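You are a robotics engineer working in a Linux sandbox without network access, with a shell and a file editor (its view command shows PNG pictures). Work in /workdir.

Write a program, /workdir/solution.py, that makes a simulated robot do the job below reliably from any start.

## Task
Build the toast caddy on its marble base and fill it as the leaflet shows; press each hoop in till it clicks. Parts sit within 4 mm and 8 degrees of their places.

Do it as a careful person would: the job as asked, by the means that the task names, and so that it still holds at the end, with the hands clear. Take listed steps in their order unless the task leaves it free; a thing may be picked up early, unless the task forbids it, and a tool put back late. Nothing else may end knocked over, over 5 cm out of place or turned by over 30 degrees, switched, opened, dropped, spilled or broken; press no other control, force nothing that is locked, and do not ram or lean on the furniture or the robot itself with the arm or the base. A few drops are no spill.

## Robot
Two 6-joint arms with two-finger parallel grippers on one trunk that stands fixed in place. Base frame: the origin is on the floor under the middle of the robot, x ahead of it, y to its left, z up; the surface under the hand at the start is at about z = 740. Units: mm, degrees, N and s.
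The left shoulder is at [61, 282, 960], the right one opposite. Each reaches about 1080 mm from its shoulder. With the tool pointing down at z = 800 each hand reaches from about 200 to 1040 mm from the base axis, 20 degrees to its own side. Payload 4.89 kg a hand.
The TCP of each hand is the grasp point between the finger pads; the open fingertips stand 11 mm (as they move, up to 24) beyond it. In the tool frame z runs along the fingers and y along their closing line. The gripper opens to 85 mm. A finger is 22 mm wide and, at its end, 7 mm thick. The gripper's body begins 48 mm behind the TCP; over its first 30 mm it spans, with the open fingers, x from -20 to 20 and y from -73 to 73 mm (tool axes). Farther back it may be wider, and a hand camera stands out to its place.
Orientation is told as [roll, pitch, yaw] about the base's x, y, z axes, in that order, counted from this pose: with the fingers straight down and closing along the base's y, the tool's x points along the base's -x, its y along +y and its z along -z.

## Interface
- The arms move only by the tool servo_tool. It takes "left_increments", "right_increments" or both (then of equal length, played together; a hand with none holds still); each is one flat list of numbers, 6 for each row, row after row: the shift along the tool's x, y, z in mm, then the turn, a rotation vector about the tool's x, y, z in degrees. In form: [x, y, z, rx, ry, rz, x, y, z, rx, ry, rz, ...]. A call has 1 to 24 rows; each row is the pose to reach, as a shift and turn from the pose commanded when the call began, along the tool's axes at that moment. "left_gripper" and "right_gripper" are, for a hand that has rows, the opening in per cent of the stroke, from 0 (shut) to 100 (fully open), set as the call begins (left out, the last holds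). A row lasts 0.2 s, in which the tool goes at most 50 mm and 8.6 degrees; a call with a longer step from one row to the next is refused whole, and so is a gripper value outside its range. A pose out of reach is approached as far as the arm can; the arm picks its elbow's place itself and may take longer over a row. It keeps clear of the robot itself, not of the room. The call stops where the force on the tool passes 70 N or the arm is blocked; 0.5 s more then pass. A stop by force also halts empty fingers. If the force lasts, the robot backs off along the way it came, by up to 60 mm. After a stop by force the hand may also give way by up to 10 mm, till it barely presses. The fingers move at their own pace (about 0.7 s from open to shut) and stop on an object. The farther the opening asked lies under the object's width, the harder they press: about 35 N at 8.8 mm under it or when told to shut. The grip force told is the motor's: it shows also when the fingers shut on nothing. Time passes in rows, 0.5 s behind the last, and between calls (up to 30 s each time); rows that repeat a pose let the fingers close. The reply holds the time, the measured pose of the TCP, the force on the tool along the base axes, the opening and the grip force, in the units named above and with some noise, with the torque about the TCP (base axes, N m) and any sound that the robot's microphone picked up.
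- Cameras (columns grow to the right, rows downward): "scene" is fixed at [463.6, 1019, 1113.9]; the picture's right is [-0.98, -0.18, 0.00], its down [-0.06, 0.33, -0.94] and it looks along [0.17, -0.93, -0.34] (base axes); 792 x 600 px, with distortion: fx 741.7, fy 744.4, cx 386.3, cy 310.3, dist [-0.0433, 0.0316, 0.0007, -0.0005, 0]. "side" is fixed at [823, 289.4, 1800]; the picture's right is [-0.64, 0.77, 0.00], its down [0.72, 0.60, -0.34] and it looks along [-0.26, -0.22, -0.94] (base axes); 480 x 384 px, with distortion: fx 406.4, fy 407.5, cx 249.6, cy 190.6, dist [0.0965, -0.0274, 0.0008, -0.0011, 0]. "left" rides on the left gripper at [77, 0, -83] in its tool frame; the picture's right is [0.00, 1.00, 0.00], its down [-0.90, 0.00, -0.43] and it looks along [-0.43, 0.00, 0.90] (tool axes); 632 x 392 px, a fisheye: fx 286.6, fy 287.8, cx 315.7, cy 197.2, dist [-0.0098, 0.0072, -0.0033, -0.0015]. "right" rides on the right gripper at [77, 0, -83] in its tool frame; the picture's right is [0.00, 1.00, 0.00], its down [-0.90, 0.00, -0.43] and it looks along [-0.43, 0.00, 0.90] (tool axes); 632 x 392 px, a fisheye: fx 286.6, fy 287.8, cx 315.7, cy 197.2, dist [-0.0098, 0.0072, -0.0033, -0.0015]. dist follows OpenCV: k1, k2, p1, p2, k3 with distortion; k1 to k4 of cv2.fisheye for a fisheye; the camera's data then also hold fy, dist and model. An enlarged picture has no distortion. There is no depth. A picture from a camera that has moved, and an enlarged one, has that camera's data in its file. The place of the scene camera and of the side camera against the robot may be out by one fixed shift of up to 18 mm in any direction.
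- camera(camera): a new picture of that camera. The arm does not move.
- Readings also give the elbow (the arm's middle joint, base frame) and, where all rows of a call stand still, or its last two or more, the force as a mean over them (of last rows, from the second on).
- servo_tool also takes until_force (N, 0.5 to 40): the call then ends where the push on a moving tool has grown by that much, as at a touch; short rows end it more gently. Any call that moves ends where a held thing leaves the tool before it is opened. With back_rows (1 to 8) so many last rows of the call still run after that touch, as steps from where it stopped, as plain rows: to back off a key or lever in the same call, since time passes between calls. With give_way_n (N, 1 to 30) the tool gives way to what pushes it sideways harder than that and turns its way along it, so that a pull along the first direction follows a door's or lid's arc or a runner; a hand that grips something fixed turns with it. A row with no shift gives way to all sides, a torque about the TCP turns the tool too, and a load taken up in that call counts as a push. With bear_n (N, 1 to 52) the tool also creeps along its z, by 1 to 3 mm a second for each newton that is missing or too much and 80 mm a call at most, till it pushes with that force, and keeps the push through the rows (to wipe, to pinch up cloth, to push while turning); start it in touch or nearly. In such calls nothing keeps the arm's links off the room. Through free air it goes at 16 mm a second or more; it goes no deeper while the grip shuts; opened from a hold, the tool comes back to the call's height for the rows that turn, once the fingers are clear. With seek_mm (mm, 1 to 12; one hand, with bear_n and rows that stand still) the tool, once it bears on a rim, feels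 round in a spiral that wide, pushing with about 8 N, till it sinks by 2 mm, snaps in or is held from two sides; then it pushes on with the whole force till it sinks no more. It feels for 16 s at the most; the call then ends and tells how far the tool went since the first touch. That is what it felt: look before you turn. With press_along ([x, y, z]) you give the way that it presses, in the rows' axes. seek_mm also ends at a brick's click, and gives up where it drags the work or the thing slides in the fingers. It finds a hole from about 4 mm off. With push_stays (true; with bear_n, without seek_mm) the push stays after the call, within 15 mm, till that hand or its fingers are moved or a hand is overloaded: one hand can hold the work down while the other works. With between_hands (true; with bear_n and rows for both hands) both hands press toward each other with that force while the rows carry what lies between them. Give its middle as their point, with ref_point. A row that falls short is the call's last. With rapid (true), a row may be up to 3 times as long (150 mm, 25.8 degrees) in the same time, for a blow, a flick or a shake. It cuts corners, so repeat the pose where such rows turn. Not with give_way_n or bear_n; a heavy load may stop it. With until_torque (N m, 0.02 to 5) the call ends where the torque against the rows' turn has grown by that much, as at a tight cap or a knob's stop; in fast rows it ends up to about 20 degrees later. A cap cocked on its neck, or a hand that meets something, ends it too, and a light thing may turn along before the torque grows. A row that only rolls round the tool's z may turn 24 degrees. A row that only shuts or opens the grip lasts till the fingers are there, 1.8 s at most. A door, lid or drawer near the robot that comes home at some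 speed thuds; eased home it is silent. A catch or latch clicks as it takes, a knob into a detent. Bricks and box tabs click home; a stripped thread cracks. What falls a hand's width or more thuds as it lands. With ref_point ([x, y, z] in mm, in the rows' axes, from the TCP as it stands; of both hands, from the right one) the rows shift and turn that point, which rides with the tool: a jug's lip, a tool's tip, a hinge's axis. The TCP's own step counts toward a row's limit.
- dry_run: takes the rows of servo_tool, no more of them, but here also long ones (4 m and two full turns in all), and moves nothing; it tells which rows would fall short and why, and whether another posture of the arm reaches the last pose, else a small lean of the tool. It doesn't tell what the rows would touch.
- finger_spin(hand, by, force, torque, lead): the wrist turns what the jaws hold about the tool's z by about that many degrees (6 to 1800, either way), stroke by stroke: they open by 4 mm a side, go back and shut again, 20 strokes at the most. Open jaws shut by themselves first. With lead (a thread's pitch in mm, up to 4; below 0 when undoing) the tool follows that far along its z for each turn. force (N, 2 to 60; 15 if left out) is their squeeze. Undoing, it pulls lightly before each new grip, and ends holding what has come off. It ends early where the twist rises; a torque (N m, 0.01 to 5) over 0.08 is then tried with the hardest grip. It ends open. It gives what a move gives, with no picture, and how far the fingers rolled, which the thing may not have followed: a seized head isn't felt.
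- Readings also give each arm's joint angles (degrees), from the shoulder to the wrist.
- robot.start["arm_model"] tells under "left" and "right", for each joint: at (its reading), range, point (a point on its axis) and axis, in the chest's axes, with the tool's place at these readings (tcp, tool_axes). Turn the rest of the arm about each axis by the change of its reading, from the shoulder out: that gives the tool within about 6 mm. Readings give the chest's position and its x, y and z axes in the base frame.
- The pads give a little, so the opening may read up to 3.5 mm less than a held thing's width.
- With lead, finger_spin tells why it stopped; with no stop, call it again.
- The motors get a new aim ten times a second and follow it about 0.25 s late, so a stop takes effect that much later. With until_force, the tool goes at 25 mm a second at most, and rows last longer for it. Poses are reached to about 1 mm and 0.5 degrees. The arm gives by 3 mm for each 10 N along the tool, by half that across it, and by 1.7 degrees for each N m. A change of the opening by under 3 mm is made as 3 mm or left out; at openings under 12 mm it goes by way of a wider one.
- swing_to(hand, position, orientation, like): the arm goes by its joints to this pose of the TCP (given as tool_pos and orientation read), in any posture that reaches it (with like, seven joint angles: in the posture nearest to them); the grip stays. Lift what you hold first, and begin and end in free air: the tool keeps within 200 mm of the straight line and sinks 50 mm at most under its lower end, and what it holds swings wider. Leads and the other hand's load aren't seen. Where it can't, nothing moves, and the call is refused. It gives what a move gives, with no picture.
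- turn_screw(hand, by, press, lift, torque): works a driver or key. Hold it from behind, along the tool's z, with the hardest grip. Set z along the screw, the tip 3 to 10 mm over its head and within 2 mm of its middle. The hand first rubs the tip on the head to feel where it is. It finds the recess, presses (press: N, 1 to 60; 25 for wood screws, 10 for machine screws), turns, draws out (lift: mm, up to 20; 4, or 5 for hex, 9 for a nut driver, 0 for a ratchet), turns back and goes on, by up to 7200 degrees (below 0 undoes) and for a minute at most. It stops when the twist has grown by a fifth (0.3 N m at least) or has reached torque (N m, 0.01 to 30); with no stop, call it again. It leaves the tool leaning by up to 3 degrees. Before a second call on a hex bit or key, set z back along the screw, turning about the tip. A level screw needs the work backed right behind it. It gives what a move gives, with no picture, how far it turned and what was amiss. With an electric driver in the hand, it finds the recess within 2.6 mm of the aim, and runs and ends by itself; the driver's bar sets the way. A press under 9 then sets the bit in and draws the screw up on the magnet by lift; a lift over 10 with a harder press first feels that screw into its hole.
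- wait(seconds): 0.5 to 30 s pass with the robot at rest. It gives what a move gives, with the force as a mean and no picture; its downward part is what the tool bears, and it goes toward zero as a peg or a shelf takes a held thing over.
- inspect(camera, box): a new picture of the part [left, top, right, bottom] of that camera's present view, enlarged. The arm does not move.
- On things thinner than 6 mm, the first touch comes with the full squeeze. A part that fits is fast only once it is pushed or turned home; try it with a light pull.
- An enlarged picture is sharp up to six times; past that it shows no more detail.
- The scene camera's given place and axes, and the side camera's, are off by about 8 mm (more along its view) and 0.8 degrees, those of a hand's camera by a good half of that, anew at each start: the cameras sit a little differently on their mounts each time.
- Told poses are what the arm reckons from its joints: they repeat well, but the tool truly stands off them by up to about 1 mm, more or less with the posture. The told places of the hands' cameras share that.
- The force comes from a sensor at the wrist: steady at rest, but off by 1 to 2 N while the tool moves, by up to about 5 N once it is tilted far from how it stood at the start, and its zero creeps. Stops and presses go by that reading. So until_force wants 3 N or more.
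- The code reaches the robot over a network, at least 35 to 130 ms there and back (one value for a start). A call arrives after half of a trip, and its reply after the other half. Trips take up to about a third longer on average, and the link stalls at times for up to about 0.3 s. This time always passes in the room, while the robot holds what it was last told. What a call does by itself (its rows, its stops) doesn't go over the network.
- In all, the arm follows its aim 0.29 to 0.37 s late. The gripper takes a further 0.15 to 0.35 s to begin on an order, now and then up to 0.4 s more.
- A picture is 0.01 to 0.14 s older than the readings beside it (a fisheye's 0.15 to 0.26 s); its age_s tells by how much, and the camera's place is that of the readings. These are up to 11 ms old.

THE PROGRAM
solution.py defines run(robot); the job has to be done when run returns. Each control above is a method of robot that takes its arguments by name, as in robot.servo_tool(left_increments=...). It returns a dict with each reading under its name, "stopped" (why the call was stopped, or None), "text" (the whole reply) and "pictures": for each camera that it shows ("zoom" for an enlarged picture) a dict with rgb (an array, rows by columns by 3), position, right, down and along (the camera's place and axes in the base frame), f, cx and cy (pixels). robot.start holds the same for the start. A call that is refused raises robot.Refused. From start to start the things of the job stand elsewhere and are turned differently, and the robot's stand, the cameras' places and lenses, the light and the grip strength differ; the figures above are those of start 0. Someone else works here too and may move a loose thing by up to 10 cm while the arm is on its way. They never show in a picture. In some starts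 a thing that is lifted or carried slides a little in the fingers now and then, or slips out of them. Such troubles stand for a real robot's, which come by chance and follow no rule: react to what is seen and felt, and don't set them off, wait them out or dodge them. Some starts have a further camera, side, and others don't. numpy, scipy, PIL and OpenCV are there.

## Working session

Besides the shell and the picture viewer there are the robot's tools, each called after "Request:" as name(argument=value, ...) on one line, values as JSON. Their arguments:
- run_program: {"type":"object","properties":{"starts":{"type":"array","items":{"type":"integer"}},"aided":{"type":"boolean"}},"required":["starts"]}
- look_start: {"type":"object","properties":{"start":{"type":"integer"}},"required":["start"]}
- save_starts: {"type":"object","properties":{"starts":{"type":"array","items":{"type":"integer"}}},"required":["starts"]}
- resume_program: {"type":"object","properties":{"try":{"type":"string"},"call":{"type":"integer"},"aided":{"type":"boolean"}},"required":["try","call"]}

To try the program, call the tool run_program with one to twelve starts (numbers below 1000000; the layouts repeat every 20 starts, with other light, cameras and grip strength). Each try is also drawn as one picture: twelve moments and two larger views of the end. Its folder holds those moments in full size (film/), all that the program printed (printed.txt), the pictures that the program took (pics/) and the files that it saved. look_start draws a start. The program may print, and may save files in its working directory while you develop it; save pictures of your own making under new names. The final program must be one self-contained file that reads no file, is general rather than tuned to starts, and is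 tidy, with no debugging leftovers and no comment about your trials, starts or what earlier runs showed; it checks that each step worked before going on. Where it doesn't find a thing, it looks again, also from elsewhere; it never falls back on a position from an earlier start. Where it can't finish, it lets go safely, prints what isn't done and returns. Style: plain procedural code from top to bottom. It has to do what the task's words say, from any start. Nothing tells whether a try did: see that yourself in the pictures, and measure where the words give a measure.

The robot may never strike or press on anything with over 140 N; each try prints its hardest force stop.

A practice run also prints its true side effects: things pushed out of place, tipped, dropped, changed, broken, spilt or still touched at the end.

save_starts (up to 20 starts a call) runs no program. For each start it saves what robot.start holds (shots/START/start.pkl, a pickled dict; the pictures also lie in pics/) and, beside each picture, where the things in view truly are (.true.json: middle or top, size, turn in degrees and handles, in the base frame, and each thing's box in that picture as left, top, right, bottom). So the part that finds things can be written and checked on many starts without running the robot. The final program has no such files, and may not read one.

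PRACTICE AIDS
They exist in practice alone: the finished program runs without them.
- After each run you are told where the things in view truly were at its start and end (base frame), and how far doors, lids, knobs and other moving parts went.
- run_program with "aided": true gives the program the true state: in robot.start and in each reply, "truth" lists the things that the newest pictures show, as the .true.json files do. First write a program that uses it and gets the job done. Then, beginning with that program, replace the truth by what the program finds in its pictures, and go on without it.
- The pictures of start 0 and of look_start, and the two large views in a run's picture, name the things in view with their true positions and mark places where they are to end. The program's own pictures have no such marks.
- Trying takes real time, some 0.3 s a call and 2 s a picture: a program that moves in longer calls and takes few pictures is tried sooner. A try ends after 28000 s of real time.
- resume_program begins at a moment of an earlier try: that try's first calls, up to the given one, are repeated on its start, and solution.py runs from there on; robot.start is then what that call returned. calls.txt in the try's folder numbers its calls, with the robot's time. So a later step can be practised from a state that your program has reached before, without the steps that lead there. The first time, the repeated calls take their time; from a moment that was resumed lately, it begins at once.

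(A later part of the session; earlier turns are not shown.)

```bash
cd /workdir && cat src/c_vision.py
```

```text
# ---------------------------------------------------------------- pictures

def camera_pose(picture):
    axes = np.column_stack([picture["right"], picture["down"], picture["along"]])
    return np.array(picture["position"], float), Rotation.from_matrix(axes).as_matrix()


def make_view(hand, picture):
    """A hand camera's picture with the pose and opening that its hand had."""
    image = cv2.GaussianBlur(picture["rgb"] * state["balance"][hand], (0, 0), 0.7)
    return dict(picture, image=image, hand=hand, tool=tool_pose(hand), opening=opening_of(hand))


def eye_pose(view):
    return compose(view["tool"], state["mount"][view["hand"]])


def project(view, points):
    x, y, z = np.moveaxis(local(eye_pose(view), points), -1, 0)
    if view.get("model") == "fisheye":
        radius = np.hypot(x, y) + 1e-9
        angle = np.minimum(np.arctan2(radius, z), 1.4)
        scale = angle * np.polyval([*view["dist"][::-1], 1], angle ** 2) / radius
    else:
        scale = 1 / np.maximum(z, 1.0)
    return np.stack([x * scale * view["f"] + view["cx"],
                     y * scale * view.get("fy", view["f"]) + view["cy"]], -1)


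def behind_gripper(view, points):
    eye = state["mount"][view["hand"]][0]
    rays = local(view["tool"], points) - eye
    tip, half = fingertip_reach(view["opening"]), view["opening"] / 2
    hidden = np.zeros(rays.shape[:-1], bool)
    for x in (19.0, 11.0, 0.0, -11.0):
        part = (x - eye[0]) / np.minimum(rays[..., 0], -1e-6)
        y, z = abs(eye[1] + part * rays[..., 1]), eye[2] + part * rays[..., 2]
        finger = (x < 19) & (z < tip + 2) & (y > half - 0.5) & (y < half + 16)
        links = (z < tip - 36) & (y < half + 36) & (y > half + (z - tip + 46) * half / 45)
        hidden |= (part < 1) & (finger | links | (z < -45) & (y < 60))
    if "load" in view:
        hidden |= np.linalg.norm(np.cross(unit(rays), view["load"] - eye), axis=-1) < 0.66 * POT_SIZE
    return hidden


def sample(view, points):
    """The colours at which a two-dimensional array of points is seen, and which of them are seen."""
    pixels = project(view, points).astype(np.float32)
    height, width = view["image"].shape[:2]
    u, v = pixels[..., 0], pixels[..., 1]
    seen = (u > 1) & (u < width - 2) & (v > 1) & (v < height - 2) & ~behind_gripper(view, points)
    if view.get("model") == "fisheye":
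        seen &= np.hypot(u - view["cx"], v - view["cy"]) < 1.08 * view["f"]
    return cv2.remap(view["image"], u, v, cv2.INTER_LINEAR, borderMode=cv2.BORDER_REPLICATE), seen


def flat_grid(low, high, z, cell):
    x, y = np.meshgrid(np.arange(low[0], high[0], cell), np.arange(low[1], high[1], cell), indexing="ij")
    return np.stack([x, y, np.full_like(x, z)], -1)


def lay_flat(views, grid):
    """The pictures laid on a level grid, each cell from the camera that is nearest above it."""
    image = np.zeros(grid.shape, np.float32)
    nearest = np.full(grid.shape[:2], np.inf)
    for view in views:
        colours, seen = sample(view, grid)
        distance = np.linalg.norm(grid - eye_pose(view)[0], axis=-1)
        better = seen & (distance < nearest)
        image[better], nearest[better] = colours[better], distance[better]
    return image, np.isfinite(nearest)


# ---------------------------------------------------------------- colours

def ratio(colours, first, second):
    return np.log((colours[..., first] + 8) / (colours[..., second] + 8))


def lightness(colours):
    return np.log(colours.mean(-1) + 8)


def warmth(colours):
    return ratio(colours, 0, 2)


def ramp(values, low, high, floor=0.0):
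    return np.clip((values - low) / (high - low), floor, 1)


def marble_likeness(colours):
    return 0.3 * lightness(colours) - abs(warmth(colours) - 0.05)


def hole_likeness(colours):
    return -colours.mean(-1) / 200


def copper_likeness(colours):
    return warmth(colours) + ratio(colours, 0, 1) - 0.5 * np.maximum(lightness(colours), 4.2)


def red_likeness(colours):
    return ramp(ratio(colours, 0, 1) + 0.6 * np.minimum(ratio(colours, 2, 1), 0), 0.15, 0.55, -0.3)


def butter_likeness(colours):
    return ramp(-ratio(colours, 2, 1) - 1.5 * abs(ratio(colours, 0, 1)), 0.08, 0.24, -0.6)


def blue_likeness(colours):
    return np.maximum(ramp(-warmth(colours), -0.1, 0.7, -0.6), butter_likeness(colours))


def darkness(colours):
    return -lightness(colours)


def toast_likeness(colours):
    return np.clip(-ratio(colours, 2, 1), -0.1, 0.7) * 1.5


# ---------------------------------------------------------------- outlines
# An outline function takes the eye's place in the part's frame. It returns groups of
# (points, outward normals across the line of sight, likeness function, kind of edge). The kind is 0 where
# the likeness falls outwards, None where it may also rise, and for a wire its half width.

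def rounded_rectangle(width, length, radius):
    corners = []
    for quarter, (x, y) in enumerate([(1, 1), (-1, 1), (-1, -1), (1, -1)]):
        angles = np.radians(90 * quarter + np.linspace(0, 90, 4))
        centre = np.array([x * (width / 2 - radius), y * (length / 2 - radius)])
        corners.append(centre + radius * np.column_stack([np.cos(angles), np.sin(angles)]))
    return np.vstack(corners)


def circle(radius, count):
    angles = np.linspace(0, 2 * np.pi, count, endpoint=False)
    return radius * np.column_stack([np.cos(angles), np.sin(angles)])


def along_polygon(corners, spacing):
    """Evenly spread points on a closed counter-clockwise polygon, and its direction at each."""
    sides = np.roll(corners, -1, 0) - corners
    lengths = np.linalg.norm(sides, axis=1)
    ends = np.cumsum(lengths)
    stations = np.arange(spacing / 2, ends[-1], spacing)
    side = np.searchsorted(ends, stations)
    directions = unit(sides)[side]
    points = corners[side] + directions * (stations - ends[side] + lengths[side])[:, None]
    return np.pad(points, ((0, 0), (0, 1))), np.pad(directions, ((0, 0), (0, 1)))


def across_sight(points, directions, outward, eye):
    normals = unit(np.cross(directions, points - eye))
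    return normals * np.sign(np.sum(normals * outward, axis=1))[:, None]


def prism_silhouette(corners, bottom, top, eye, spacing):
    """The silhouette of a polygon drawn out along z."""
    rim, directions = along_polygon(corners, spacing)
    outward = np.cross(directions, UP)
    facing = np.sum(outward * (eye - rim), axis=1) > 0
    points, normals = [], []
    for z, side in ((top, 1), (bottom, -1)):
        edge = facing != ((eye[2] - z) * side > 0)
        points.append(rim[edge] + z * UP)
        normals.append(across_sight(points[-1], directions[edge], outward[edge] + side * UP, eye))
    sides = np.roll(corners, -1, 0) - corners
    side_normals = unit(np.column_stack([sides[:, 1], -sides[:, 0]]))
    side_facing = np.sum(side_normals * (eye[:2] - corners), axis=1) > 0
    heights = np.linspace(bottom, top, max(int((top - bottom) / spacing), 3) + 2)[1:-1]
    for i in np.flatnonzero(side_facing != np.roll(side_facing, 1)):
        points.append(np.column_stack([np.tile(corners[i], (len(heights), 1)), heights]))
        normals.append(across_sight(points[-1], UP, np.append(side_normals[i] + side_normals[i - 1], 0), eye))
    return np.vstack(points), np.vstack(normals)


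def hole_places(slot):
    y = (slot - 2) * HOOP_PITCH
    return np.array([(-HOOP_SPAN / 2, y, 0), (HOOP_SPAN / 2, y, 0)])


def rings(centres, radius, spacing, eye):
    """Points on level circles, and their normals."""
    ring, directions = along_polygon(circle(radius, 72), spacing)
    points = (np.asarray(centres, float)[:, None] + ring).reshape(-1, 3)
    repeats = (len(centres), 1)
    return points, across_sight(points, np.tile(directions, repeats), np.tile(ring, repeats), eye)


def above(outline, level):
    """The outline of a part that is hidden below this level."""
    return lambda eye: [(points[points[:, 2] > level], normals[points[:, 2] > level], *rest)
                        for points, normals, *rest in outline(eye)]


def base_outline(eye):
    """The frame is in the middle of the top face."""
    width, length, height = BASE_SIZE
    wells = [(0, -WELL_OFFSET, -1.5), (0, WELL_OFFSET, -1.5)]
    groups = [(*prism_silhouette(rounded_rectangle(width, length, 15), -height, 0, eye, 5), marble_likeness, 0),
              (*rings(wells, WELL_RADIUS, 4, eye), lightness, None)]
    free = [hole_places(slot) - 1.4 * UP for slot in range(5) if slot not in state["hoops"]]
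    if free:
        groups.append((*rings(np.vstack(free), HOLE_RADIUS, np.pi * HOLE_RADIUS / 6, eye), hole_likeness, 0))
    return groups


def stand_outline(eye):
    """The frame is in the middle of the top face."""
    width, length, height = STAND_SIZE
    return [(*prism_silhouette(rounded_rectangle(width, length, 5), -height, 0, eye, 5), warmth, 0)]


def hoop_line():
    """Points along the middle of the wire. The frame is between the feet, x along the bar, z up."""
    bar = HOOP_HEIGHT - WIRE / 2
    angles = np.radians(np.arange(0, 90, 9))
    half = [(HOOP_SPAN / 2, z) for z in np.arange(2, bar - HOOP_BEND - 1, 2.5)]
    half += list(np.array([HOOP_SPAN / 2, bar]) + HOOP_BEND * (np.column_stack([np.cos(angles), np.sin(angles)]) - 1))
    half += [(x, bar) for x in np.arange(HOOP_SPAN / 2 - HOOP_BEND, 1, -2.5)]
    return np.array([(x, 0, z) for x, z in half] + [(-x, 0, z) for x, z in half[::-1]])


def hoop_outline(eye):
    line = hoop_line()
    groups = [(line, unit(np.cross(np.gradient(line, axis=0), line - eye)), copper_likeness, WIRE / 2)]
    for x in (-HOOP_SPAN / 2, HOOP_SPAN / 2):
        foot = np.array([x, 0, 0.5])
        away = unit((foot - eye) * [1, 1, 0]) * (1 if eye[2] < 0 else -1)
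        outward = np.array([yawed(angle) @ away for angle in np.linspace(-30, 30, 7)])
        points = foot + outward * WIRE / 2
        groups.append((points, across_sight(points, np.cross(UP, outward), outward - UP, eye), copper_likeness, 0))
    return groups


def toast_outline(eye):
    """The frame is in the middle of the cut edge, x away from the tail, z up."""
    axes = np.array([[1, 0, 0], [0, 0, 1], [0, -1, 0]], float)
    half = TOAST_THICKNESS / 2
    points, normals = prism_silhouette(TOAST_PROFILE, -half, half, axes @ eye, 2.5)
    return [(points @ axes, normals @ axes, toast_likeness, 0)]


def mouth_outline(eye, filling):
    """The inner edge of a pot's rim; `filling` is the likeness that tells the inside from the rim."""
    return [(*rings([POT_SIZE / 2 * UP], MOUTH_RADIUS, 2, eye), filling, 0)]


def pot_outline(eye, likeness, filling=None):
    """The frame is in the pot's middle, z towards its mouth."""
    half = POT_SIZE / 2
    groups = [(*prism_silhouette(circle(half, 90), -half, half, eye, 2.5), likeness, 0)]
    return groups + (mouth_outline(eye, filling) if filling and eye[2] > half + 15 else [])


# ---------------------------------------------------------------- fitting outlines to edges

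EDGE_STEP = 0.15


def edge_table(outline, pose, view, reach):
    """For each visible point of the outline, how strong an edge lies at each offset along its normal."""
    eye = eye_pose(view)[0]
    count = int(reach / EDGE_STEP)
    all_points, all_normals, tables = [], [], []
    for points, normals, likeness, half_width in outline(local(pose, eye)):
        if not len(points):
            continue
        points, normals = placed(pose, points), normals @ pose[1].T
        margin = int(round((half_width or 0) / EDGE_STEP))
        offsets = np.arange(-count - margin - 8, count + margin + 9) * EDGE_STEP
        colours, seen = sample(view, points[:, None] + offsets[:, None] * normals[:, None])
        pixel = np.linalg.norm(pose[0] - eye) / view["f"]
        blur = max(pixel, 0.25) / EDGE_STEP
        fall = -gaussian_filter1d(likeness(colours), blur, axis=1, order=1) * 3.2 * blur
        fall = np.where(seen, fall, 0)[:, 8:-8]
        if half_width is None:
            fall = abs(fall)
        elif half_width:
            outer, inner = np.maximum(fall[:, 2 * margin:], 0), np.maximum(-fall[:, :-2 * margin], 0)
            fall = np.sqrt(outer * inner)
        visible = seen[:, len(offsets) // 2]
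        all_points.append(points[visible])
        all_normals.append(normals[visible])
        tables.append(np.maximum(fall[visible], 0))
    return np.vstack(all_points), np.vstack(all_normals), np.vstack(tables)


def motion_rows(points, normals, frame):
    """How far each point goes along its normal for a shift (mm) and turn (degrees) of the frame."""
    return np.hstack([normals @ frame[1], np.radians(np.cross(points - frame[0], normals) @ frame[1])])


def nudged(pose, change):
    return compose(pose, (change[:3], turn(change[3:])))


def strongest_edges(table):
    middle = table.shape[1] // 2
    offsets = np.arange(table.shape[1]) - middle
    best = np.argmax(np.sqrt(table) * (1 - 0.4 * (offsets / middle) ** 2), axis=1)
    strength = table[np.arange(len(table)), best]
    return offsets[best] * EDGE_STEP, ramp(strength, 0.03, 0.15) * (abs(offsets[best]) < middle)


def robust_solve(rows, offsets, weights, spread, drift, scale):
    """Least squares that ignores stray edges and keeps drift + result within about the spread of zero."""
    stiffness = (scale / np.maximum(spread, 1e-3)) ** 2
    change = np.zeros(rows.shape[1])
    for _ in range(6):
        trust = weights / (1 + ((offsets - rows @ change) / scale) ** 2) ** 2
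        change = np.linalg.solve(rows.T @ (rows * trust[:, None]) + np.diag(stiffness),
                                 rows.T @ (trust * offsets) - stiffness * drift)
    return change


def search_edges(rows, table, spread):
    """The change of pose, within about the spread, that puts the most points on edges."""
    random = np.random.default_rng(0)
    middle = table.shape[1] // 2
    kept = np.zeros((1, 6))
    for shrink, slack in ((1.0, 1.2), (0.4, 0.7), (0.15, 0.4)):
        merit = maximum_filter1d(np.sqrt(np.minimum(table, 0.5)), 2 * int(slack / EDGE_STEP) + 1, axis=1)
        merit[:, [0, -1]] = 0
        changes = np.vstack([kept, kept[random.integers(len(kept), size=1500)]
                             + random.normal(size=(1500, 6)) * spread * shrink])
        columns = np.clip(np.rint(changes @ rows.T / EDGE_STEP).astype(int) + middle, 0, 2 * middle)
        score = merit[np.arange(len(table)), columns].mean(1)
        score *= 1 - 0.004 * np.sum((changes / np.maximum(spread, 1e-3)) ** 2, axis=1)
        kept = changes[np.argsort(-score)[:15]]
    return kept[0]


def fit(outline, pose, views, spread, pivot=(0, 0, 0)):
    """Fits an outline to the views, starting from a pose that is off by about the spread
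    (mm along and degrees about the part's axes, through the pivot).
    Returns the pose and the share of the outline that lies on edges."""
    spread, pivot = np.array(spread, float), np.array(pivot, float)
    frame, drift, support = shifted(pose, pivot), np.zeros(6), 0.0
    for reach in (2.5 * max(spread[:3].max(), 0.7 * spread[3:].max()) + 2, 2.0, 1.2, 1.0):
        parts = [edge_table(outline, shifted(frame, -pivot), view, reach) for view in views]
        points, normals, table = (np.vstack(column) for column in zip(*parts))
        if len(points) < 12:
            return pose, 0.0
        rows = motion_rows(points, normals, frame)
        if reach > 2.0:
            change = search_edges(rows, table, spread)
        else:
            offsets, weights = strongest_edges(table)
            change = robust_solve(rows, offsets, weights, spread, drift, reach / 2.5)
            support = np.mean(weights * (abs(offsets - rows @ change) < 0.7))
        frame, drift = nudged(frame, change), drift + change
    return shifted(frame, -pivot), support


def calibrate(hand, base, views, base_spread):
    """Finds the camera's true place on its hand together with the base's pose, from views of the base."""
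    spread = np.array([*base_spread, 4, 4, 4, 0.6, 0.6, 0.6])
    poses = [fit(base_outline, base, [view], (5, 5, 4, 0.7, 0.7, 1.5)) for view in views]
    marks = box_corners((-40, -90, 0), (40, 90, 0))[::2]
    sightings = [(view, local(eye_pose(view), placed(pose, marks))) for view, (pose, support) in zip(views, poses)
                 if support > 0.45]
    if len(sightings) < 3:
        return base, 0.0
    drift, support = np.zeros(12), 0.0
    for reach in (None, None, None, 1.5, 1.0, 1.0):
        rows, offsets, weights = [], [], []
        for view, seen_marks in sightings:
            eye = eye_pose(view)
            if reach is None:
                points = np.repeat(placed(base, marks), 2, axis=0)
                sight = np.repeat(unit(seen_marks @ eye[1].T), 2, axis=0)
                normals = unit(np.cross(sight, np.tile(eye[1].T[:2], (len(marks), 1))))
                found, weight = np.sum((eye[0] - points) * normals, axis=1), np.full(len(points), 30.0)
            else:
                points, normals, table = edge_table(base_outline, base, view, reach)
                found, weight = strongest_edges(table)
            rows.append(np.hstack([motion_rows(points, normals, base), -motion_rows(points, normals, eye)]))
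            offsets.append(found)
            weights.append(weight)
        rows, offsets, weights = np.vstack(rows), np.concatenate(offsets), np.concatenate(weights)
        scale = 0.6 if reach else 20.0
        change = robust_solve(rows, offsets, weights * (0.04 if reach else scale ** 2 / 60), spread, drift, scale)
        base, state["mount"][hand] = nudged(base, change[:6]), nudged(state["mount"][hand], change[6:])
        drift += change
        support = np.mean(weights * (abs(offsets - rows @ change) < 0.7))
    return base, support


# ---------------------------------------------------------------- finding parts roughly

def patch(low, high, spacing=2.0):
    return flat_grid(low, high, 0, spacing)[..., :2].reshape(-1, 2) + spacing / 2


def border(width, length, inner, outer):
    points = patch((-width / 2 - outer, -length / 2 - outer), (width / 2 + outer, length / 2 + outer))
    return points[(abs(points[:, 0]) > width / 2 + inner) | (abs(points[:, 1]) > length / 2 + inner)]


def match_plan(grid, layers, yaws, count=1):
    """Where on the grid a plan fits best. A layer is (feature image, points of the plan, weight);
    the score is the weighted sum of each feature's mean at its points. Returns [(score, pose)]."""
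    cell = grid[1, 0, 0] - grid[0, 0, 0]
    best, best_yaw = np.full(grid.shape[:2], -np.inf), np.zeros(grid.shape[:2])
    for yaw in yaws:
        score = 0
        for feature, points, weight in layers:
            cells = np.rint(points @ yawed(yaw)[:2, :2].T / cell).astype(int)
            half = abs(cells).max(0)
            kernel = np.zeros(2 * half + 1, np.float32)
            np.add.at(kernel, tuple((cells + half).T), weight / len(points))
            score = score + cv2.filter2D(feature.astype(np.float32), -1, kernel, borderType=cv2.BORDER_CONSTANT)
        best_yaw[score > best] = yaw
        best = np.maximum(best, score)
    matches = []
    for _ in range(count):
        at = np.unravel_index(np.argmax(best), best.shape)
        matches.append((best[at], (grid[at].copy(), yawed(best_yaw[at]))))
        best[np.linalg.norm(grid - grid[at], axis=-1) < 15] = -np.inf
    return matches


def table_grid(z, cell):
    return flat_grid((330, -700), (980, 720), z, cell)


def spot_base(views):
    """Likely poses of the marble base: a pale, colourless slab with ten dark holes."""
    width, length, height = BASE_SIZE
    grid = table_grid(state["table"] + height, 2.0)
    image, seen = lay_flat(views, grid)
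    light = lightness(image)
    pale = seen * ramp(abs(warmth(image) - 0.05), 0.35, 0.1) * ramp(light - np.median(light[seen]), -0.6, -0.1)
    dots = cv2.morphologyEx(light, cv2.MORPH_BLACKHAT, np.ones((7, 7), np.uint8))
    dots = cv2.dilate(seen * ramp(dots, 0.1, 0.5).astype(np.float32), np.ones((3, 3), np.uint8))
    holes = np.vstack([hole_places(slot) for slot in range(5)])[:, :2]
    layers = [(pale, patch((-width / 2, -length / 2), (width / 2, length / 2)), 1.0),
              (pale, border(width, length, 6, 22), -1.0),
              (dots, holes, 0.6), (dots, holes[:-2] + [0, HOOP_PITCH / 2], -0.4)]
    return [pose for _, pose in match_plan(grid, layers, np.arange(-88, 92, 4), 3)]


def spot_stand(views):
    """The likely pose of the hoops' wooden stand on its black board."""
    width, length, height = STAND_SIZE
    grid = table_grid(state["table"] + BOARD_HEIGHT + height, 3.0)
    image, seen = lay_flat(views, grid)
    light = lightness(image)
    wood = seen * ramp(warmth(image), 0.15, 0.45)
    black = seen * (1 - wood) * ramp(light - np.median(light[seen]), -0.2, -0.6)
    layers = [(wood, patch((-width / 2, -length / 2), (width / 2, length / 2)), 1.0),
              (black, border(width, length, 4, 22), 1.0)]
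    return match_plan(grid, layers, np.arange(-88, 92, 4))[0]


def spot_rack(views):
    """The likely pose of the blue cooling board, at the middle of its top."""
    grid = table_grid(state["table"] + BOARD_HEIGHT, 3.0)
    image, seen = lay_flat(views, grid)
    light = lightness(image)
    blue = seen * ramp(-warmth(image), 0.0, 0.2) * ramp(light - np.median(light[seen]), -0.9, -0.6)
    layers = [(blue, border(240, 240, 0, 28), 1.0), (blue, border(300, 300, 2, 24), -1.0)]
    return match_plan(grid, layers, np.arange(-44, 46, 2))[0]



def sight_lines(view, pixels):
    """The directions in which the pixels look."""
    flat = (np.asarray(pixels, float) - [view["cx"], view["cy"]]) / [view["f"], view.get("fy", view["f"])]
    if view.get("model") == "fisheye":
        radius = np.linalg.norm(flat, axis=-1, keepdims=True) + 1e-9
        angle = radius / np.polyval([*view["dist"][::-1], 1], radius ** 2)
        flat = flat * np.tan(np.minimum(angle, 1.4)) / radius
    return unit(np.column_stack([flat, np.ones(len(flat))])) @ eye_pose(view)[1].T


def pot_blobs(view, likeness):
    """Patches of the pot's colour as (merit, place on the table, convex outline in pixels), the best first."""
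    strength = likeness(view["image"])
    eye = eye_pose(view)[0]
    blobs = []
    gap = np.ones((int(view["f"] / 120) * 2 + 1,) * 2, np.uint8)
    for level in (0.3, 0.55, 0.8):
        mask = cv2.morphologyEx((strength > level).astype(np.uint8), cv2.MORPH_CLOSE, gap)
        for contour in cv2.findContours(mask, cv2.RETR_EXTERNAL, cv2.CHAIN_APPROX_SIMPLE)[0]:
            hull = cv2.convexHull(contour)[:, 0].astype(np.float32)
            if cv2.contourArea(hull) < 60:
                continue
            lines = sight_lines(view, hull)
            middle = unit(lines.max(0) + lines.min(0))
            distance = (state["table"] + 27 - eye[2]) / min(middle[2], -0.05)
            place = eye + distance * middle
            across = distance * (lines / (lines @ middle)[:, None]) @ frame_along(middle)[:, :2]
            short, long = sorted(cv2.minAreaRect(across.astype(np.float32))[1])
            inside = cv2.fillConvexPoly(np.zeros_like(mask), hull.astype(np.int32), 1) > 0
            shape = np.exp(-4 * (np.log(short / 46 + 1e-6) ** 2 + np.log(long / 58 + 1e-6) ** 2))
            if shape > 0.1 and on_table(place):
                blobs.append((shape * strength[inside].mean(), place, hull))
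    return sorted(blobs, key=lambda blob: -blob[0])


def solve_pot(views, likeness, near):
    """The pose of the pot-sized cylinder whose silhouettes best match the coloured patches in the views.
    Each side of a silhouette gives a plane that touches the cylinder; for a given axis they fix its middle."""
    normals, levels = [], []
    for view in views:
        blobs = [blob for blob in pot_blobs(view, likeness) if np.linalg.norm(blob[1] - near) < 45]
        if not blobs:
            return None
        lines = sight_lines(view, blobs[0][2])
        frame = frame_along(unit(lines.mean(0)))
        flat = lines @ frame
        directions = circle(1, 48)
        extents = (flat[:, :2] / flat[:, 2:] @ directions.T).max(0)
        normals.append(unit(np.column_stack([directions, -extents])) @ frame.T)
        levels.append(normals[-1] @ eye_pose(view)[0])
    normals, levels = np.vstack(normals), np.concatenate(levels)
    axes = unit(np.random.default_rng(0).normal(size=(4000, 3)))
    cosines = abs(axes @ normals.T)
    targets = levels - POT_SIZE / 2 * (cosines + np.sqrt(1 - cosines ** 2))
    weights = np.ones_like(targets)
    for _ in range(4):
        matrices = np.einsum("kn,ni,nj->kij", weights, normals, normals)
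        middles = np.linalg.solve(matrices, ((weights * targets) @ normals)[..., None])[..., 0]
        weights = 1 / (1 + (middles @ normals.T - targets) ** 2)
    best = np.argmax(weights.sum(1))
    return middles[best], frame_along(axes[best] * np.sign(axes[best][2]))
```

```bash
cd /workdir && cat src/d_find.py
```

```text
# ---------------------------------------------------------------- the parts

def make_parts():
    """The parts in the leaflet's order. 'place' is where a part belongs, in the frame of the base;
    'grip' is the tool's pose in the part's frame; the openings are for coming down on it and for letting go."""
    def at(x, y, z, yaw=0):
        return np.array([x, y, z], float), yawed(yaw)

    def gripped(x, top, depth, width):
        return np.array([x, 0, top - depth + fingertip_reach(width)]), DOWN

    half = POT_SIZE / 2
    hoops = [dict(kind="hoop", name=f"hoop {5 - slot}", slot=slot, hand="left", outline=hoop_outline,
                  box=box_corners((-33, -3, 0), (33, 3, HOOP_HEIGHT)), height=HOOP_HEIGHT - 15,
                  place=at(0, (slot - 2) * HOOP_PITCH, -HOLE_DEPTH), grip=gripped(0, HOOP_HEIGHT, 15, WIRE),
                  width=WIRE, wide=32.0, tight=0.0, loose=14.0) for slot in (4, 3, 2, 1, 0)]
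    pots = [dict(kind="pot", name=name, likeness=likeness, filling=filling,
                 outline=partial(pot_outline, likeness=likeness, filling=filling),
                 box=box_corners((-half,) * 3, (half,) * 3), height=POT_SIZE - 10,
                 place=at(0, side * WELL_OFFSET, half - WELL_DEPTH, -90 * side),
                 grip=gripped(0, half, 19, POT_SIZE), width=POT_SIZE, wide=66.0, tight=0.0, loose=56.0)
            for name, likeness, filling, side in (("butter pot", blue_likeness, warmth, 1),
                                                  ("jam pot", red_likeness, darkness, -1))]
    slices = [dict(kind="toast", name=f"slice {gap + 1}", hand="right", outline=toast_outline,
                   box=box_corners((-68, -6, 0), (68, 6, TOAST_HEIGHT)), height=TOAST_HEIGHT - 13,
                   place=at(0, (1.5 - gap) * HOOP_PITCH, 0),
                   grip=gripped(TOAST_PEAK_X, TOAST_HEIGHT, 14, TOAST_THICKNESS),
                   width=TOAST_THICKNESS, wide=30.0, tight=10.7, loose=15.5) for gap in range(4)]
    return hoops + pots + slices


def place_of(part):
    return compose(state["base"], part["place"])


# ---------------------------------------------------------------- looking

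def viewpoint(hand, target, yaw, slope, distance):
    """The tool's pose whose camera faces the target from that distance, looking `slope` degrees off straight down."""
    eye, axes = state["mount"][hand]
    rotation = yawed(yaw) @ turn([0, angle_between(axes[:, 2], UP) - slope, 0]) @ DOWN
    return target - rotation @ (eye + distance * axes[:, 2]), rotation


def look(hand, points, margin=10.0):
    """An enlarged picture of the points and a margin (mm) round them."""
    lens = dict(state["lens"][hand], hand=hand, tool=tool_pose(hand))
    pixels = project(lens, points)
    pad = margin * lens["f"] / np.linalg.norm(np.mean(points, axis=0) - eye_pose(lens)[0])
    size = np.array(lens["rgb"].shape[1::-1])
    low = np.clip(pixels.min(0) - pad, 0, size - 40).astype(int)
    high = np.clip(pixels.max(0) + pad, low + 40, size).astype(int)
    return make_view(hand, command("inspect", camera=hand, box=[*low.tolist(), *high.tolist()])["pictures"]["zoom"])


def look_from(hand, points, yaw, slope, distance, margin=10.0):
    travel(hand, viewpoint(hand, np.mean(points, axis=0), yaw, slope, distance), STROKE)
    return look(hand, points, margin)


def overviews(hand):
    """Whole pictures of the table from one place after another, for as long as the caller asks for more."""
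    park(other(hand))
    for x, y in ((500, 220), (430, 400), (430, 20), (620, 330), (620, 60), (520, -180)):
        travel(hand, (np.array([x, y * side_of(hand), state["table"] + 310.0]), DOWN), STROKE)
        yield make_view(hand, command("camera", camera=hand)["pictures"][hand])


def top_corners(pose, size):
    return placed(pose, box_corners((-size[0] / 2, -size[1] / 2, 0), (size[0] / 2, size[1] / 2, 0)))


def yaw_of(pose):
    return heading(pose[1][:, 0])


def levelled(pose, z):
    return np.append(pose[0][:2], z), yawed(yaw_of(pose))


# ---------------------------------------------------------------- finding the base

def view_base(hand, base, yaw, slope, distance, margin=15.0):
    return look_from(hand, top_corners(base, BASE_SIZE), yaw_of(base) + yaw, slope, distance, margin)


def base_guesses(hand):
    if state["base"] is not None:
        yield state["base"]
    for overview in overviews(hand):
        yield from spot_base([overview])


def find_base(hand):
    """Returns the view in which the base was recognised."""
    for guess in base_guesses(hand):
        if guess[0][0] < 820:
            view = view_base(hand, guess, 0, 10, 280, 25)
            base, support = fit(base_outline, guess, [view], (8, 8, 3, 0.4, 0.4, 3))
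            if support > 0.6:
                state["base"] = levelled(base, state["table"] + BASE_SIZE[2])
                return view
    raise Setback("the marble base is not to be seen")


def calibrate_camera(hand):
    """Finds the camera's place on the hand, and its colour cast, from the marble base."""
    park(other(hand))
    views = [find_base(hand)]
    views += [view_base(hand, state["base"], yaw * side_of(hand), slope, distance)
              for yaw, slope, distance in ((70, 18, 200), (0, 24, 210), (-70, 36, 390))]
    base, support = calibrate(hand, state["base"], views, (8, 8, 0.7, 0.1, 0.1, 3))
    if support < 0.6:
        raise Setback("the views of the base disagree")
    state["table"] = base[0][2] - BASE_SIZE[2]
    state["base"] = levelled(base, base[0][2])
    colours, seen = sample(views[0], placed(base, flat_grid((-22, -55), (22, 55), 0, 1.0)))
    colours = colours[seen & (colours.max(-1) < 245)]
    if len(colours) > 100:
        marble = np.median(colours, axis=0)
        state["balance"][hand] *= marble[1] / marble * MARBLE_TINT


def refit_base(view):
    part, in_hand = state["held"].get(view["hand"], (None, None))
    if part and part["kind"] == "pot":
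        view = dict(view, load=in_hand[0])
    base, support = fit(base_outline, state["base"], [view], (2, 2, 0, 0, 0, 0.7))
    return base if support > 0.45 else None


def registered(view):
    """The view shifted so that it shows the base where the working hand has found it."""
    base, support = fit(base_outline, state["base"], [view], (1.5, 1.5, 1, 0.1, 0.1, 0.4))
    if support < 0.4:
        return view
    return dict(view, tool=compose(state["base"], compose(inverse(base), view["tool"])))


# ---------------------------------------------------------------- finding loose parts

def holder_guesses(hand, name, spot):
    if name in state:
        yield state[name]
    for overview in overviews(hand):
        score, pose = spot([overview])
        if score > 0.35:
            yield pose


def hoop_in_stand(hand):
    standing = above(hoop_outline, STAND_SIZE[2] + 2)
    for guess in holder_guesses(hand, "stand", spot_stand):
        view = look_from(hand, top_corners(guess, STAND_SIZE) + 20 * UP, yaw_of(guess) + 30, 30, 290, 30)
        stand, support = fit(stand_outline, guess, [view], (8, 8, 0, 0, 0, 3))
        if support > 0.5:
            state["stand"] = stand
            for slot in range(-2, 3):
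                guess = shifted(stand, (0, slot * STAND_PITCH, -STAND_SIZE[2]))
                pose, support = fit(standing, guess, [view], (1, 1, 0.3, 5, 0.5, 1.5), (0, 0, 7))
                if support > 0.55:
                    return pose
            return None


def toast_in_rack(hand):
    for rack in holder_guesses(hand, "rack", spot_rack):
        guesses = [shifted(rack, (-19, slot * TOAST_PITCH, 0)) for slot in (1.5, 0.5, -0.5, -1.5)]
        corners = placed(rack, box_corners((-87, -105, 0), (49, 105, TOAST_HEIGHT)))
        view = look_from(hand, corners, yaw_of(rack), 15, 300, 20)
        for guess in guesses:
            pose, support = fit(toast_outline, guess, [view], (7, 7, 0.3, 3, 0.3, 3))
            if support > 0.6:
                state["rack"] = rack
                return pose


def examine_pot(hand, part, place):
    """Looks from two sides at what may be the pot. Returns its pose, if it is."""
    corners = place + part["box"]
    views = [look_from(hand, corners, yaw, 32, 420, 35) for yaw in (-45, 45)]
    pose = solve_pot(views, part["likeness"], place)
    if pose is None or not 16 < pose[0][2] - state["table"] < 62:
        return None
    for _ in range(2):
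        pose, support = fit(partial(part["outline"], filling=None), pose, views, (1.5, 1.5, 1.5, 4, 4, 0))
    return pose if support > 0.55 else None


def find_pot(part):
    refused = []
    for hand in HANDS:
        for overview in overviews(hand):
            for merit, place, _ in pot_blobs(overview, part["likeness"]):
                if merit > 0.2 and len(refused) < 8 and all(np.linalg.norm(place - spot) > 30 for spot in refused):
                    pose = examine_pot(hand, part, place)
                    if pose is not None:
                        return pose
                    refused.append(place)


def mouth_direction(hand, part, pose):
    """Looks at the end of the pot that faces up or towards the robot, to tell whether it is the open one."""
    axis = pose[1][:, 2]
    if axis[2] > 0.7:
        view = look_from(hand, placed(pose, part["box"]), 0, 15, 240)
    else:
        axis = -axis * np.sign(axis[0] + 1e-9)
        view = look_from(hand, placed(pose, part["box"]), heading(-axis), 45, 310)
    _, support = fit(partial(mouth_outline, filling=part["filling"]), (pose[0], frame_along(axis)), [view],
                     (1, 1, 0.3, 0, 0, 0))
    return axis if support > 0.65 else -axis
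```

```bash
cd /workdir && cat src/e_task.py src/x_debug.py src/y_tmp.py
```

```text
# ---------------------------------------------------------------- taking parts

def nearer_hand(point):
    return "left" if point[1] > 0 else "right"


def obstacles(part):
    """Points on what stands near the pots."""
    clouds = [placed(state["base"], flat_grid((-48, -113), (49, 114), 0, 4.0)).reshape(-1, 3)]
    clouds += [placed(shifted(state["base"], (0, (slot - 2) * HOOP_PITCH, -HOLE_DEPTH)), hoop_line())
               for slot in state["hoops"]]
    if "stand" in state:
        clouds.append(placed(state["stand"], flat_grid((-45, -130), (46, 131), 0, 4.0)).reshape(-1, 3))
    if "rack" in state:
        clouds += [placed(state["rack"], flat_grid((-90, -120), (55, 121), z, 5.0)).reshape(-1, 3) for z in (28, 76)]
    ball = POT_SIZE * 0.6 * unit(np.random.default_rng(0).normal(size=(300, 3)))
    clouds += [pose[0] + ball for name, pose in state["pots"].items() if name != part["name"]]
    return np.vstack(clouds)


def clearance(tool, opening, points):
    """How near the open hand comes to the points on its way down to this pose."""
    points = local(tool, points)
    points[:, 1] = abs(points[:, 1])
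    tip = fingertip_reach(POT_SIZE)
    boxes = [((-11, 20, -500), (11, opening / 2 + 13, tip)), ((-20, 20, -500), (20, 73, tip - 38)),
             ((-45, 0, -500), (105, 45, -55))]
    return min(np.linalg.norm(points - np.clip(points, low, high), axis=1).min() for low, high in boxes)


def pot_grip(part, pose):
    """The tool's pose for taking the pot: along its axis if it stands, across it near the bottom if it lies."""
    axis = pose[1][:, 2]
    if axis[2] > 0.7:
        tools = [compose((pose[0], frame_along(axis) @ yawed(yaw)), part["grip"]) for yaw in range(-90, 91, 10)]
    else:
        up = unit(UP - axis * axis[2])
        position = pose[0] - 12 * axis + (fingertip_reach(POT_SIZE) - 10) * up
        tools = [(position, np.column_stack([x, np.cross(-up, x), -up])) for x in (axis, -axis)]
        tools = [tool for tool in tools if abs(yaw_and_tilt(tool[1])[0]) < 115]
    points = obstacles(part)
    return max(tools, key=lambda tool: min(clearance(tool, part["wide"], points), 15)
               - 0.02 * abs(yaw_and_tilt(tool[1])[0]))


def close_on(hand, part, pose):
    """Toast is gripped in a single stroke to just under its thickness; a further small step would crush it."""
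    in_hand = compose(inverse(tool_pose(hand)), pose)
    set_opening(hand, part["tight"])
    if abs(opening_of(hand) - part["width"]) > 3.5:
        raise Setback(f"the fingers did not close on the {part['kind']}")
    state["held"][hand] = part, in_hand


def pick(hand, part, pose, tool):
    """Comes down along the fingers, makes sure that the part is still there, grips it and lifts it."""
    travel(hand, shifted(tool, (0, 0, -65)), part["wide"])
    settle(hand, shifted(tool, (0, 0, -65)), 3.0)
    if feel(hand, tool):
        raise Setback("the hand met something on its way down")
    outline = above(hoop_outline, STAND_SIZE[2] + 2) if part["kind"] == "hoop" else part["outline"]
    found, support = fit(outline, pose, [look(hand, placed(pose, part["box"]))], (1, 1, 0.1, 1, 0.3, 1))
    if support < 0.45 or np.linalg.norm(found[0] - pose[0]) > 4:
        raise Setback(f"the {part['kind']} is not where it was")
    aside = local(tool_pose(hand), placed(found, local(pose, placed(tool, (0, 0, 12)))))[1]
    if abs(aside) > 1.2:
        move(hand, shifted(tool_pose(hand), (0, aside, 0)))
    close_on(hand, part, found)
    if feel(hand, moved_by(hand, 32 * UP), 12):
        raise Setback(f"the {part['kind']} does not come free")


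def tool_for(hand, pose):
    """The tool's pose that puts the held part at this pose."""
    return compose(pose, inverse(state["held"][hand][1]))


def let_go(hand):
    part, _ = state["held"].pop(hand)
    set_opening(hand, part["loose"])


def axes_from(x, z):
    return np.column_stack([x, np.cross(z, x), z])


def facing(part, pose, tool_rotation):
    """Of the poses in which a round or symmetric part looks the same, the one that best suits the tool's rotation."""
    turns = {"pot": range(0, 360, 2), "hoop": (0, 180), "toast": (0,)}[part["kind"]]
    return pose[0], max((pose[1] @ yawed(angle) for angle in turns),
                        key=lambda rotation: np.trace(tool_rotation.T @ rotation @ DOWN))


def hand_over(giver):
    """Passes a part that is held crosswise to the other hand, which takes it by its top.
    The hands lean towards each other, so that neither has to lie level."""
    taker, side = other(giver), side_of(giver)
    part, in_hand = state["held"][giver]
    top, along = unit(np.array([0, -side, 1.0])), unit(np.array([0, -side, -1.0]))
    rotation = axes_from(top, along) @ axes_from(unit(in_hand[1][:, 2] * [1, 1, 0]), UP).T
    park(taker)
    travel(giver, (np.array([470.0, 0, state["table"] + 150]), rotation))
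    taking = axes_from(along if part["kind"] == "pot" else np.array([-1.0, 0, 0]), -top)
    pose = facing(part, held_pose(giver), taking)
    move(taker, shifted(compose(pose, part["grip"]), (0, 0, -110)), part["wide"])
    pose, support = fit(part["outline"], pose, [look(taker, placed(pose, part["box"]))], (2, 2, 1, 3, 3, 2))
    tool = compose(pose, part["grip"])
    gap = -local(tool_pose(giver), placed(tool, (0, 0, fingertip_reach(part["width"])))) @ (top @ rotation)
    tool = shifted(tool, (0, 0, -max(gap + 15, 0)))
    move(taker, shifted(tool, (0, 0, -45)))
    settle(taker, shifted(tool, (0, 0, -45)))
    if feel(taker, tool):
        raise Setback("the hands met")
    close_on(taker, part, pose)
    let_go(giver)
    back_off(giver, 80)
    park(giver)


def fetch(part):
    """Finds the part and takes it, upright, into a hand."""
    if part["kind"] == "pot":
        pose = find_pot(part)
        if pose is None:
            raise Setback(f"the {part['name']} is not to be seen")
        hand = nearer_hand(pose[0])
        pose = pose[0], frame_along(mouth_direction(hand, part, pose))
        tool = pot_grip(part, pose)
        pick(hand, part, facing(part, pose, tool[1]), tool)
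    else:
        hand = part["hand"]
        pose = hoop_in_stand(hand) if part["kind"] == "hoop" else toast_in_rack(hand)
        if pose is None:
            raise Setback(f"no {part['kind']} is to be seen")
        pick(hand, part, pose, compose(pose, part["grip"]))


# ---------------------------------------------------------------- putting parts in

def watch(hand, part):
    """Stations the free hand, on its own side, so that its camera sees the part's place from the side."""
    height, angle = {"hoop": (30, 62), "pot": (26, 25), "toast": (60, 62)}[part["kind"]]
    target = placed(state["base"], np.append(part["place"][0][:2], height))
    yaw = -side_of(hand) * max(angle - side_of(hand) * yaw_of(state["base"]), 25)
    goal = viewpoint(hand, target, yaw, 58, 315)
    if miss(hand, goal) > 5:
        rise(hand)
        move(hand, goal, STROKE)


def locate_base(hand):
    """Makes sure, with the camera of the hand that is over it, where the base is."""
    base = refit_base(look(hand, top_corners(state["base"], BASE_SIZE)))
    if base is None:
        state["base moved"] = True
        raise Setback("the base is not where it was")
    state["base"] = base


def two_views(hand, part, pose):
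    """The part and the base as both cameras see them. The base's pose is taken anew from the hand's own view."""
    corners = np.vstack([placed(pose, part["box"]), top_corners(state["base"], BASE_SIZE)])
    own = look(hand, corners)
    state["base"] = refit_base(own) or state["base"]
    return [own, registered(look(other(hand), corners))]


def measure_in_hand(hand):
    part, _ = state["held"][hand]
    pose = held_pose(hand)
    pivot = local(pose, placed(tool_pose(hand), (0, 0, 12)))
    pose, support = fit(part["outline"], pose, two_views(hand, part, pose), (2, 1.2, 2, 2, 4, 1), pivot)
    if support < 0.45:
        raise Setback(f"the {part['kind']} is not seen in the hand")
    state["held"][hand] = part, compose(inverse(tool_pose(hand)), pose)


def line_up(hand, part, gap):
    """Brings the held part to `gap` over its place, and corrects for how it sits in the fingers."""
    if feel(hand, tool_for(hand, shifted(place_of(part), (0, 0, gap)))):
        raise Setback(f"the {part['kind']} met something over its place")
    for _ in range(3):
        measure_in_hand(hand)
        goal = tool_for(hand, shifted(place_of(part), (0, 0, gap)))
        error = miss(hand, goal)
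        settle(hand, goal)
        if error < 4:
            break
    foot = (0, 0, part["box"][0, 2])
    for _ in range(3):
        shift = (placed(place_of(part), foot) - placed(held_pose(hand), foot)) * [1, 1, 0]
        if np.linalg.norm(shift) > 0.72:
            move(hand, moved_by(hand, shift))


def push_till_click(hand, most, travel_limit):
    """Presses down a little at a time, till the click is heard, the force is reached or the way is used up."""
    start = tool_pose(hand)
    for _ in range(int(travel_limit / 2)):
        if state["clicked"] or state["reply"][hand + "_wrist_force"][2] > most:
            break
        servo(hand, [np.append(-2 * UP @ start[1], np.zeros(3))] * 2)


def press_hoop(hand, part):
    """Presses on the middle of the bar with the shut fingertips."""
    hoop = shifted(place_of(part), (0, 0, HOOP_HEIGHT + fingertip_reach(0)))
    tool = compose(hoop, (np.zeros(3), yawed(90) @ DOWN))
    rise(hand, tool[0][2] + 20)
    move(hand, shifted(tool, (0, 0, -20)), 0)
    settle(hand, shifted(tool, (0, 0, -20)))
    if feel(hand, shifted(tool, (0, 0, 4))):
        push_till_click(hand, 55, 30)


def put_in(hand, part):
    gap = {"hoop": HOLE_DEPTH + 7, "pot": WELL_DEPTH + 7, "toast": HOOP_HEIGHT - HOLE_DEPTH + 30}[part["kind"]]
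    travel(hand, tool_for(hand, place_of(part)))
    locate_base(hand)
    watch(other(hand), part)
    line_up(hand, part, gap)
    state["clicked"] = False
    height = local(place_of(part), held_pose(hand)[0])[2]
    feel(hand, moved_by(hand, -(height + (0.5 if part["kind"] == "toast" else 3)) * UP))
    if local(place_of(part), held_pose(hand)[0])[2] > 6:
        raise Setback(f"the {part['kind']} does not go in")
    if part["kind"] == "hoop":
        push_till_click(hand, 0.45 * grip_force(hand), 10)
    let_go(hand)
    if part["kind"] == "hoop" and not state["clicked"]:
        press_hoop(hand, part)
    rise(hand)


def check_seat(hand, part):
    views = two_views(hand, part, place_of(part))
    place = place_of(part)
    outline = above(part["outline"], 2 - part["place"][0][2])
    pose, support = fit(outline, place, views, (1.5, 1.5, 1.5, 2, 2, 1))
    shift, rotation = compose(inverse(place), pose)
    if support < 0.35 or np.linalg.norm(shift) > 3 or np.linalg.norm(turn_vector(rotation)) > 6:
        raise Setback(f"the {part['kind']} does not sit in its place")


def recover():
    """Draws both hands back out of whatever they were at, the empty ones first."""
    for hand in sorted(HANDS, key=lambda hand: hand in state["held"]):
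        if hand not in state["held"] and opening_of(hand) < 14:
            set_opening(hand, 15.5)
        if tool_pose(hand)[1][2, 2] > -0.9:
            back_off(hand, 70)
        rise(hand)


def install(part):
    if not state["held"]:
        fetch(part)
    hand = next(iter(state["held"]))
    if state["held"][hand][1][1][2, 2] > -0.7:
        hand_over(hand)
        hand = other(hand)
    put_in(hand, part)
    if part["kind"] == "hoop":
        state["hoops"].add(part["slot"])
    if part["kind"] == "pot":
        state["pots"][part["name"]] = place_of(part)
    try:
        check_seat(hand, part)
    except Setback as setback:
        print("CHECK", setback)


def persist(name, step, *arguments):
    for attempt in range(5):
        try:
            if attempt:
                recover()
            step(*arguments)
            return True
        except Setback as setback:
            print(f"{name}: {setback}")
    return False


def run(robot):
    state.clear()
    state.update(robot=robot, reply=dict(robot.start), table=TABLE_Z, base=None, held={}, hoops=set(), pots={},
                 clicked=False, lens={hand: robot.start["pictures"][hand] for hand in HANDS},
                 balance={hand: np.ones(3, np.float32) for hand in HANDS})
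    state["mount"] = {hand: compose(inverse(tool_pose(hand)), camera_pose(state["lens"][hand])) for hand in HANDS}
    state["base"] = spot_base([make_view(hand, state["lens"][hand]) for hand in HANDS])[0]
    for hand in ("right", "left"):
        if not persist("camera", calibrate_camera, hand):
            return
    for part in make_parts():
        if not persist(part["name"], install, part):
            print("not done:", part["name"])
            if state["held"]:
                return
    for hand in HANDS:
        park(hand)


# ================================================================ DEBUG ONLY
import pickle, sys, traceback, time
_D = dict(log=None, views=[], fits=[], truth={}, lasttruth=[])
def _ps(p): return '%s %s' % (np.round(p[0], 1).tolist(), Rotation.from_matrix(p[1]).as_euler('xyz', degrees=True).round(1).tolist())
def _log(*a):
    _D['log'].write('%6.1f #%d ' % (state.get('reply', {}).get('clock', 0), _D.get('n', 0)) + ' '.join(str(x) for x in a) + '\n'); _D['log'].flush()
_print = print
def print(*a):
    _log('PRINT', *a); _print('%.0f' % state['reply']['clock'], *a)
_command = command
def command(control, **k):
    r = _command(control, **k); _D['n'] = _D.get('n', 0) + 1
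    if 'truth' in r: _D['lasttruth'] = r['truth']
    if control == 'servo_tool':
        for h in HANDS:
            if h + '_increments' in k:
                _log('  servo', h, len(k[h + '_increments']) // 6, {q: round(v, 1) for q, v in k.items() if 'incr' not in q and not isinstance(v, list)}, r[h + '_tool_pos'], r[h + '_orientation'], 'F', r[h + '_wrist_force'], 'w', r[h + '_width'], r[h + '_gripper_force'], (r['stopped'] or '')[:110], r.get('heard', ''), r['text'][:300].replace('\n', ' ') if 'short' in r['text'] else '')
    return r
_make_view = make_view
def make_view(hand, picture):
    v = _make_view(hand, picture); v['id'] = len(_D['views'])
    q = {k: x for k, x in v.items() if k not in ('image', 'rgb')}
    q.update(jpg=cv2.imencode('.jpg', v['rgb'], [cv2.IMWRITE_JPEG_QUALITY, 97, cv2.IMWRITE_JPEG_SAMPLING_FACTOR, cv2.IMWRITE_JPEG_SAMPLING_FACTOR_444])[1], truth=_D['lasttruth'], by=[f.name for f in traceback.extract_stack()[-6:-1]], clock=state['reply']['clock'], call=_D.get('n', 0))
    _D['views'].append(q); return v
_above = above
def above(outline, level):
    f = _above(outline, level); f.inner = (outline, level); return f
def _oname(o):
    if hasattr(o, 'inner'): n, k = _oname(o.inner[0]); return n, dict(k, above=o.inner[1])
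    if isinstance(o, partial): return o.func.__name__, {k: (v.__name__ if callable(v) else v) for k, v in o.keywords.items()}
    return o.__name__, {}
def _near(name, pose):
    key, off = {'hoop': ('hoop', 33.2), 'toast': ('toast', 38), 'pot': ('pot', 0), 'base': ('marble', -11)}.get(name.split('_')[0], (None, 0))
    c = placed(pose, (0, 0, off)); L = [t for t in _D['lasttruth'] if key and key in t['name']]
    if not L: return ''
    t = min(L, key=lambda t: np.linalg.norm(c - t['centre']))
    return 'ERR %s true yaw %s tilt %s' % ((c - t['centre']).round(1).tolist(), t.get('yaw'), t.get('tilt'))
_fit = fit
def fit(outline, pose, views, spread, pivot=(0, 0, 0), **k):
    p, s = _fit(outline, pose, views, spread, pivot, **k); by = traceback.extract_stack()[-2].name
    d = compose(inverse(pose), p); n = _oname(outline)
    _log('FIT%d' % len(_D['fits']), by, n[0], [v['id'] for v in views], 'sup %.2f' % s, _ps(p), 'delta', _ps(d), _near(n[0], p))
    _D['fits'].append(dict(by=by, outline=n, guess=pose, views=[(v['id'], v['tool']) for v in views], load=[v.get('load') for v in views], spread=spread, pivot=pivot, pose=p, support=s, hoops=set(state['hoops']), mount=dict(state['mount']), clock=state['reply']['clock']))
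    return p, s
def _traced(f):
    def g(*a, **k):
        _log('>', f.__name__, [x['name'] if isinstance(x, dict) and 'name' in x else x for x in a if isinstance(x, (str, float, int)) or isinstance(x, dict) and 'name' in x]); return f(*a, **k)
    return g
for _n in 'calibrate_camera fetch pick hand_over put_in line_up press_hoop check_seat recover examine_pot find_base install'.split():
    if _n in globals(): globals()[_n] = _traced(globals()[_n])
_run = run
def run(robot):
    _D.update(log=open('log.txt', 'w'), views=[], fits=[], n=0, ends=[])
    t0, c0 = time.time(), time.process_time()
    try: _run(robot)
    except Exception:
        _log(traceback.format_exc()); _print(traceback.format_exc()[-900:])
    finally:
        _log('END', 'real %.0f s cpu %.0f s' % (time.time() - t0, time.process_time() - c0)); pickle.dump(dict(views=_D['views'], fits=_D['fits'], ends=_D['ends'], state={k: v for k, v in state.items() if k in ('mount', 'balance', 'table', 'base', 'stand', 'rack', 'lens')}), open('log.pkl', 'wb'))
_fetch = fetch
def fetch(part):
    if state.get("last seen") is not None:
        place = np.append(state.pop("last seen")[:2], state["table"] + 30)
        hand = nearer_hand(place)
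        for yaw, slope in ((-60, 28), (0, 10), (60, 28)):
            v = look_from(hand, place + box_corners((-90, -90, 0), (90, 90, 0)), yaw, slope, 330, 10)
        _log('DROP', part['name'], v['id'], place.round(), [(t['name'], t['centre'], t['yaw'], t['tilt']) for t in _D['lasttruth'] if part['kind'] in t['name']])
    _fetch(part)
```

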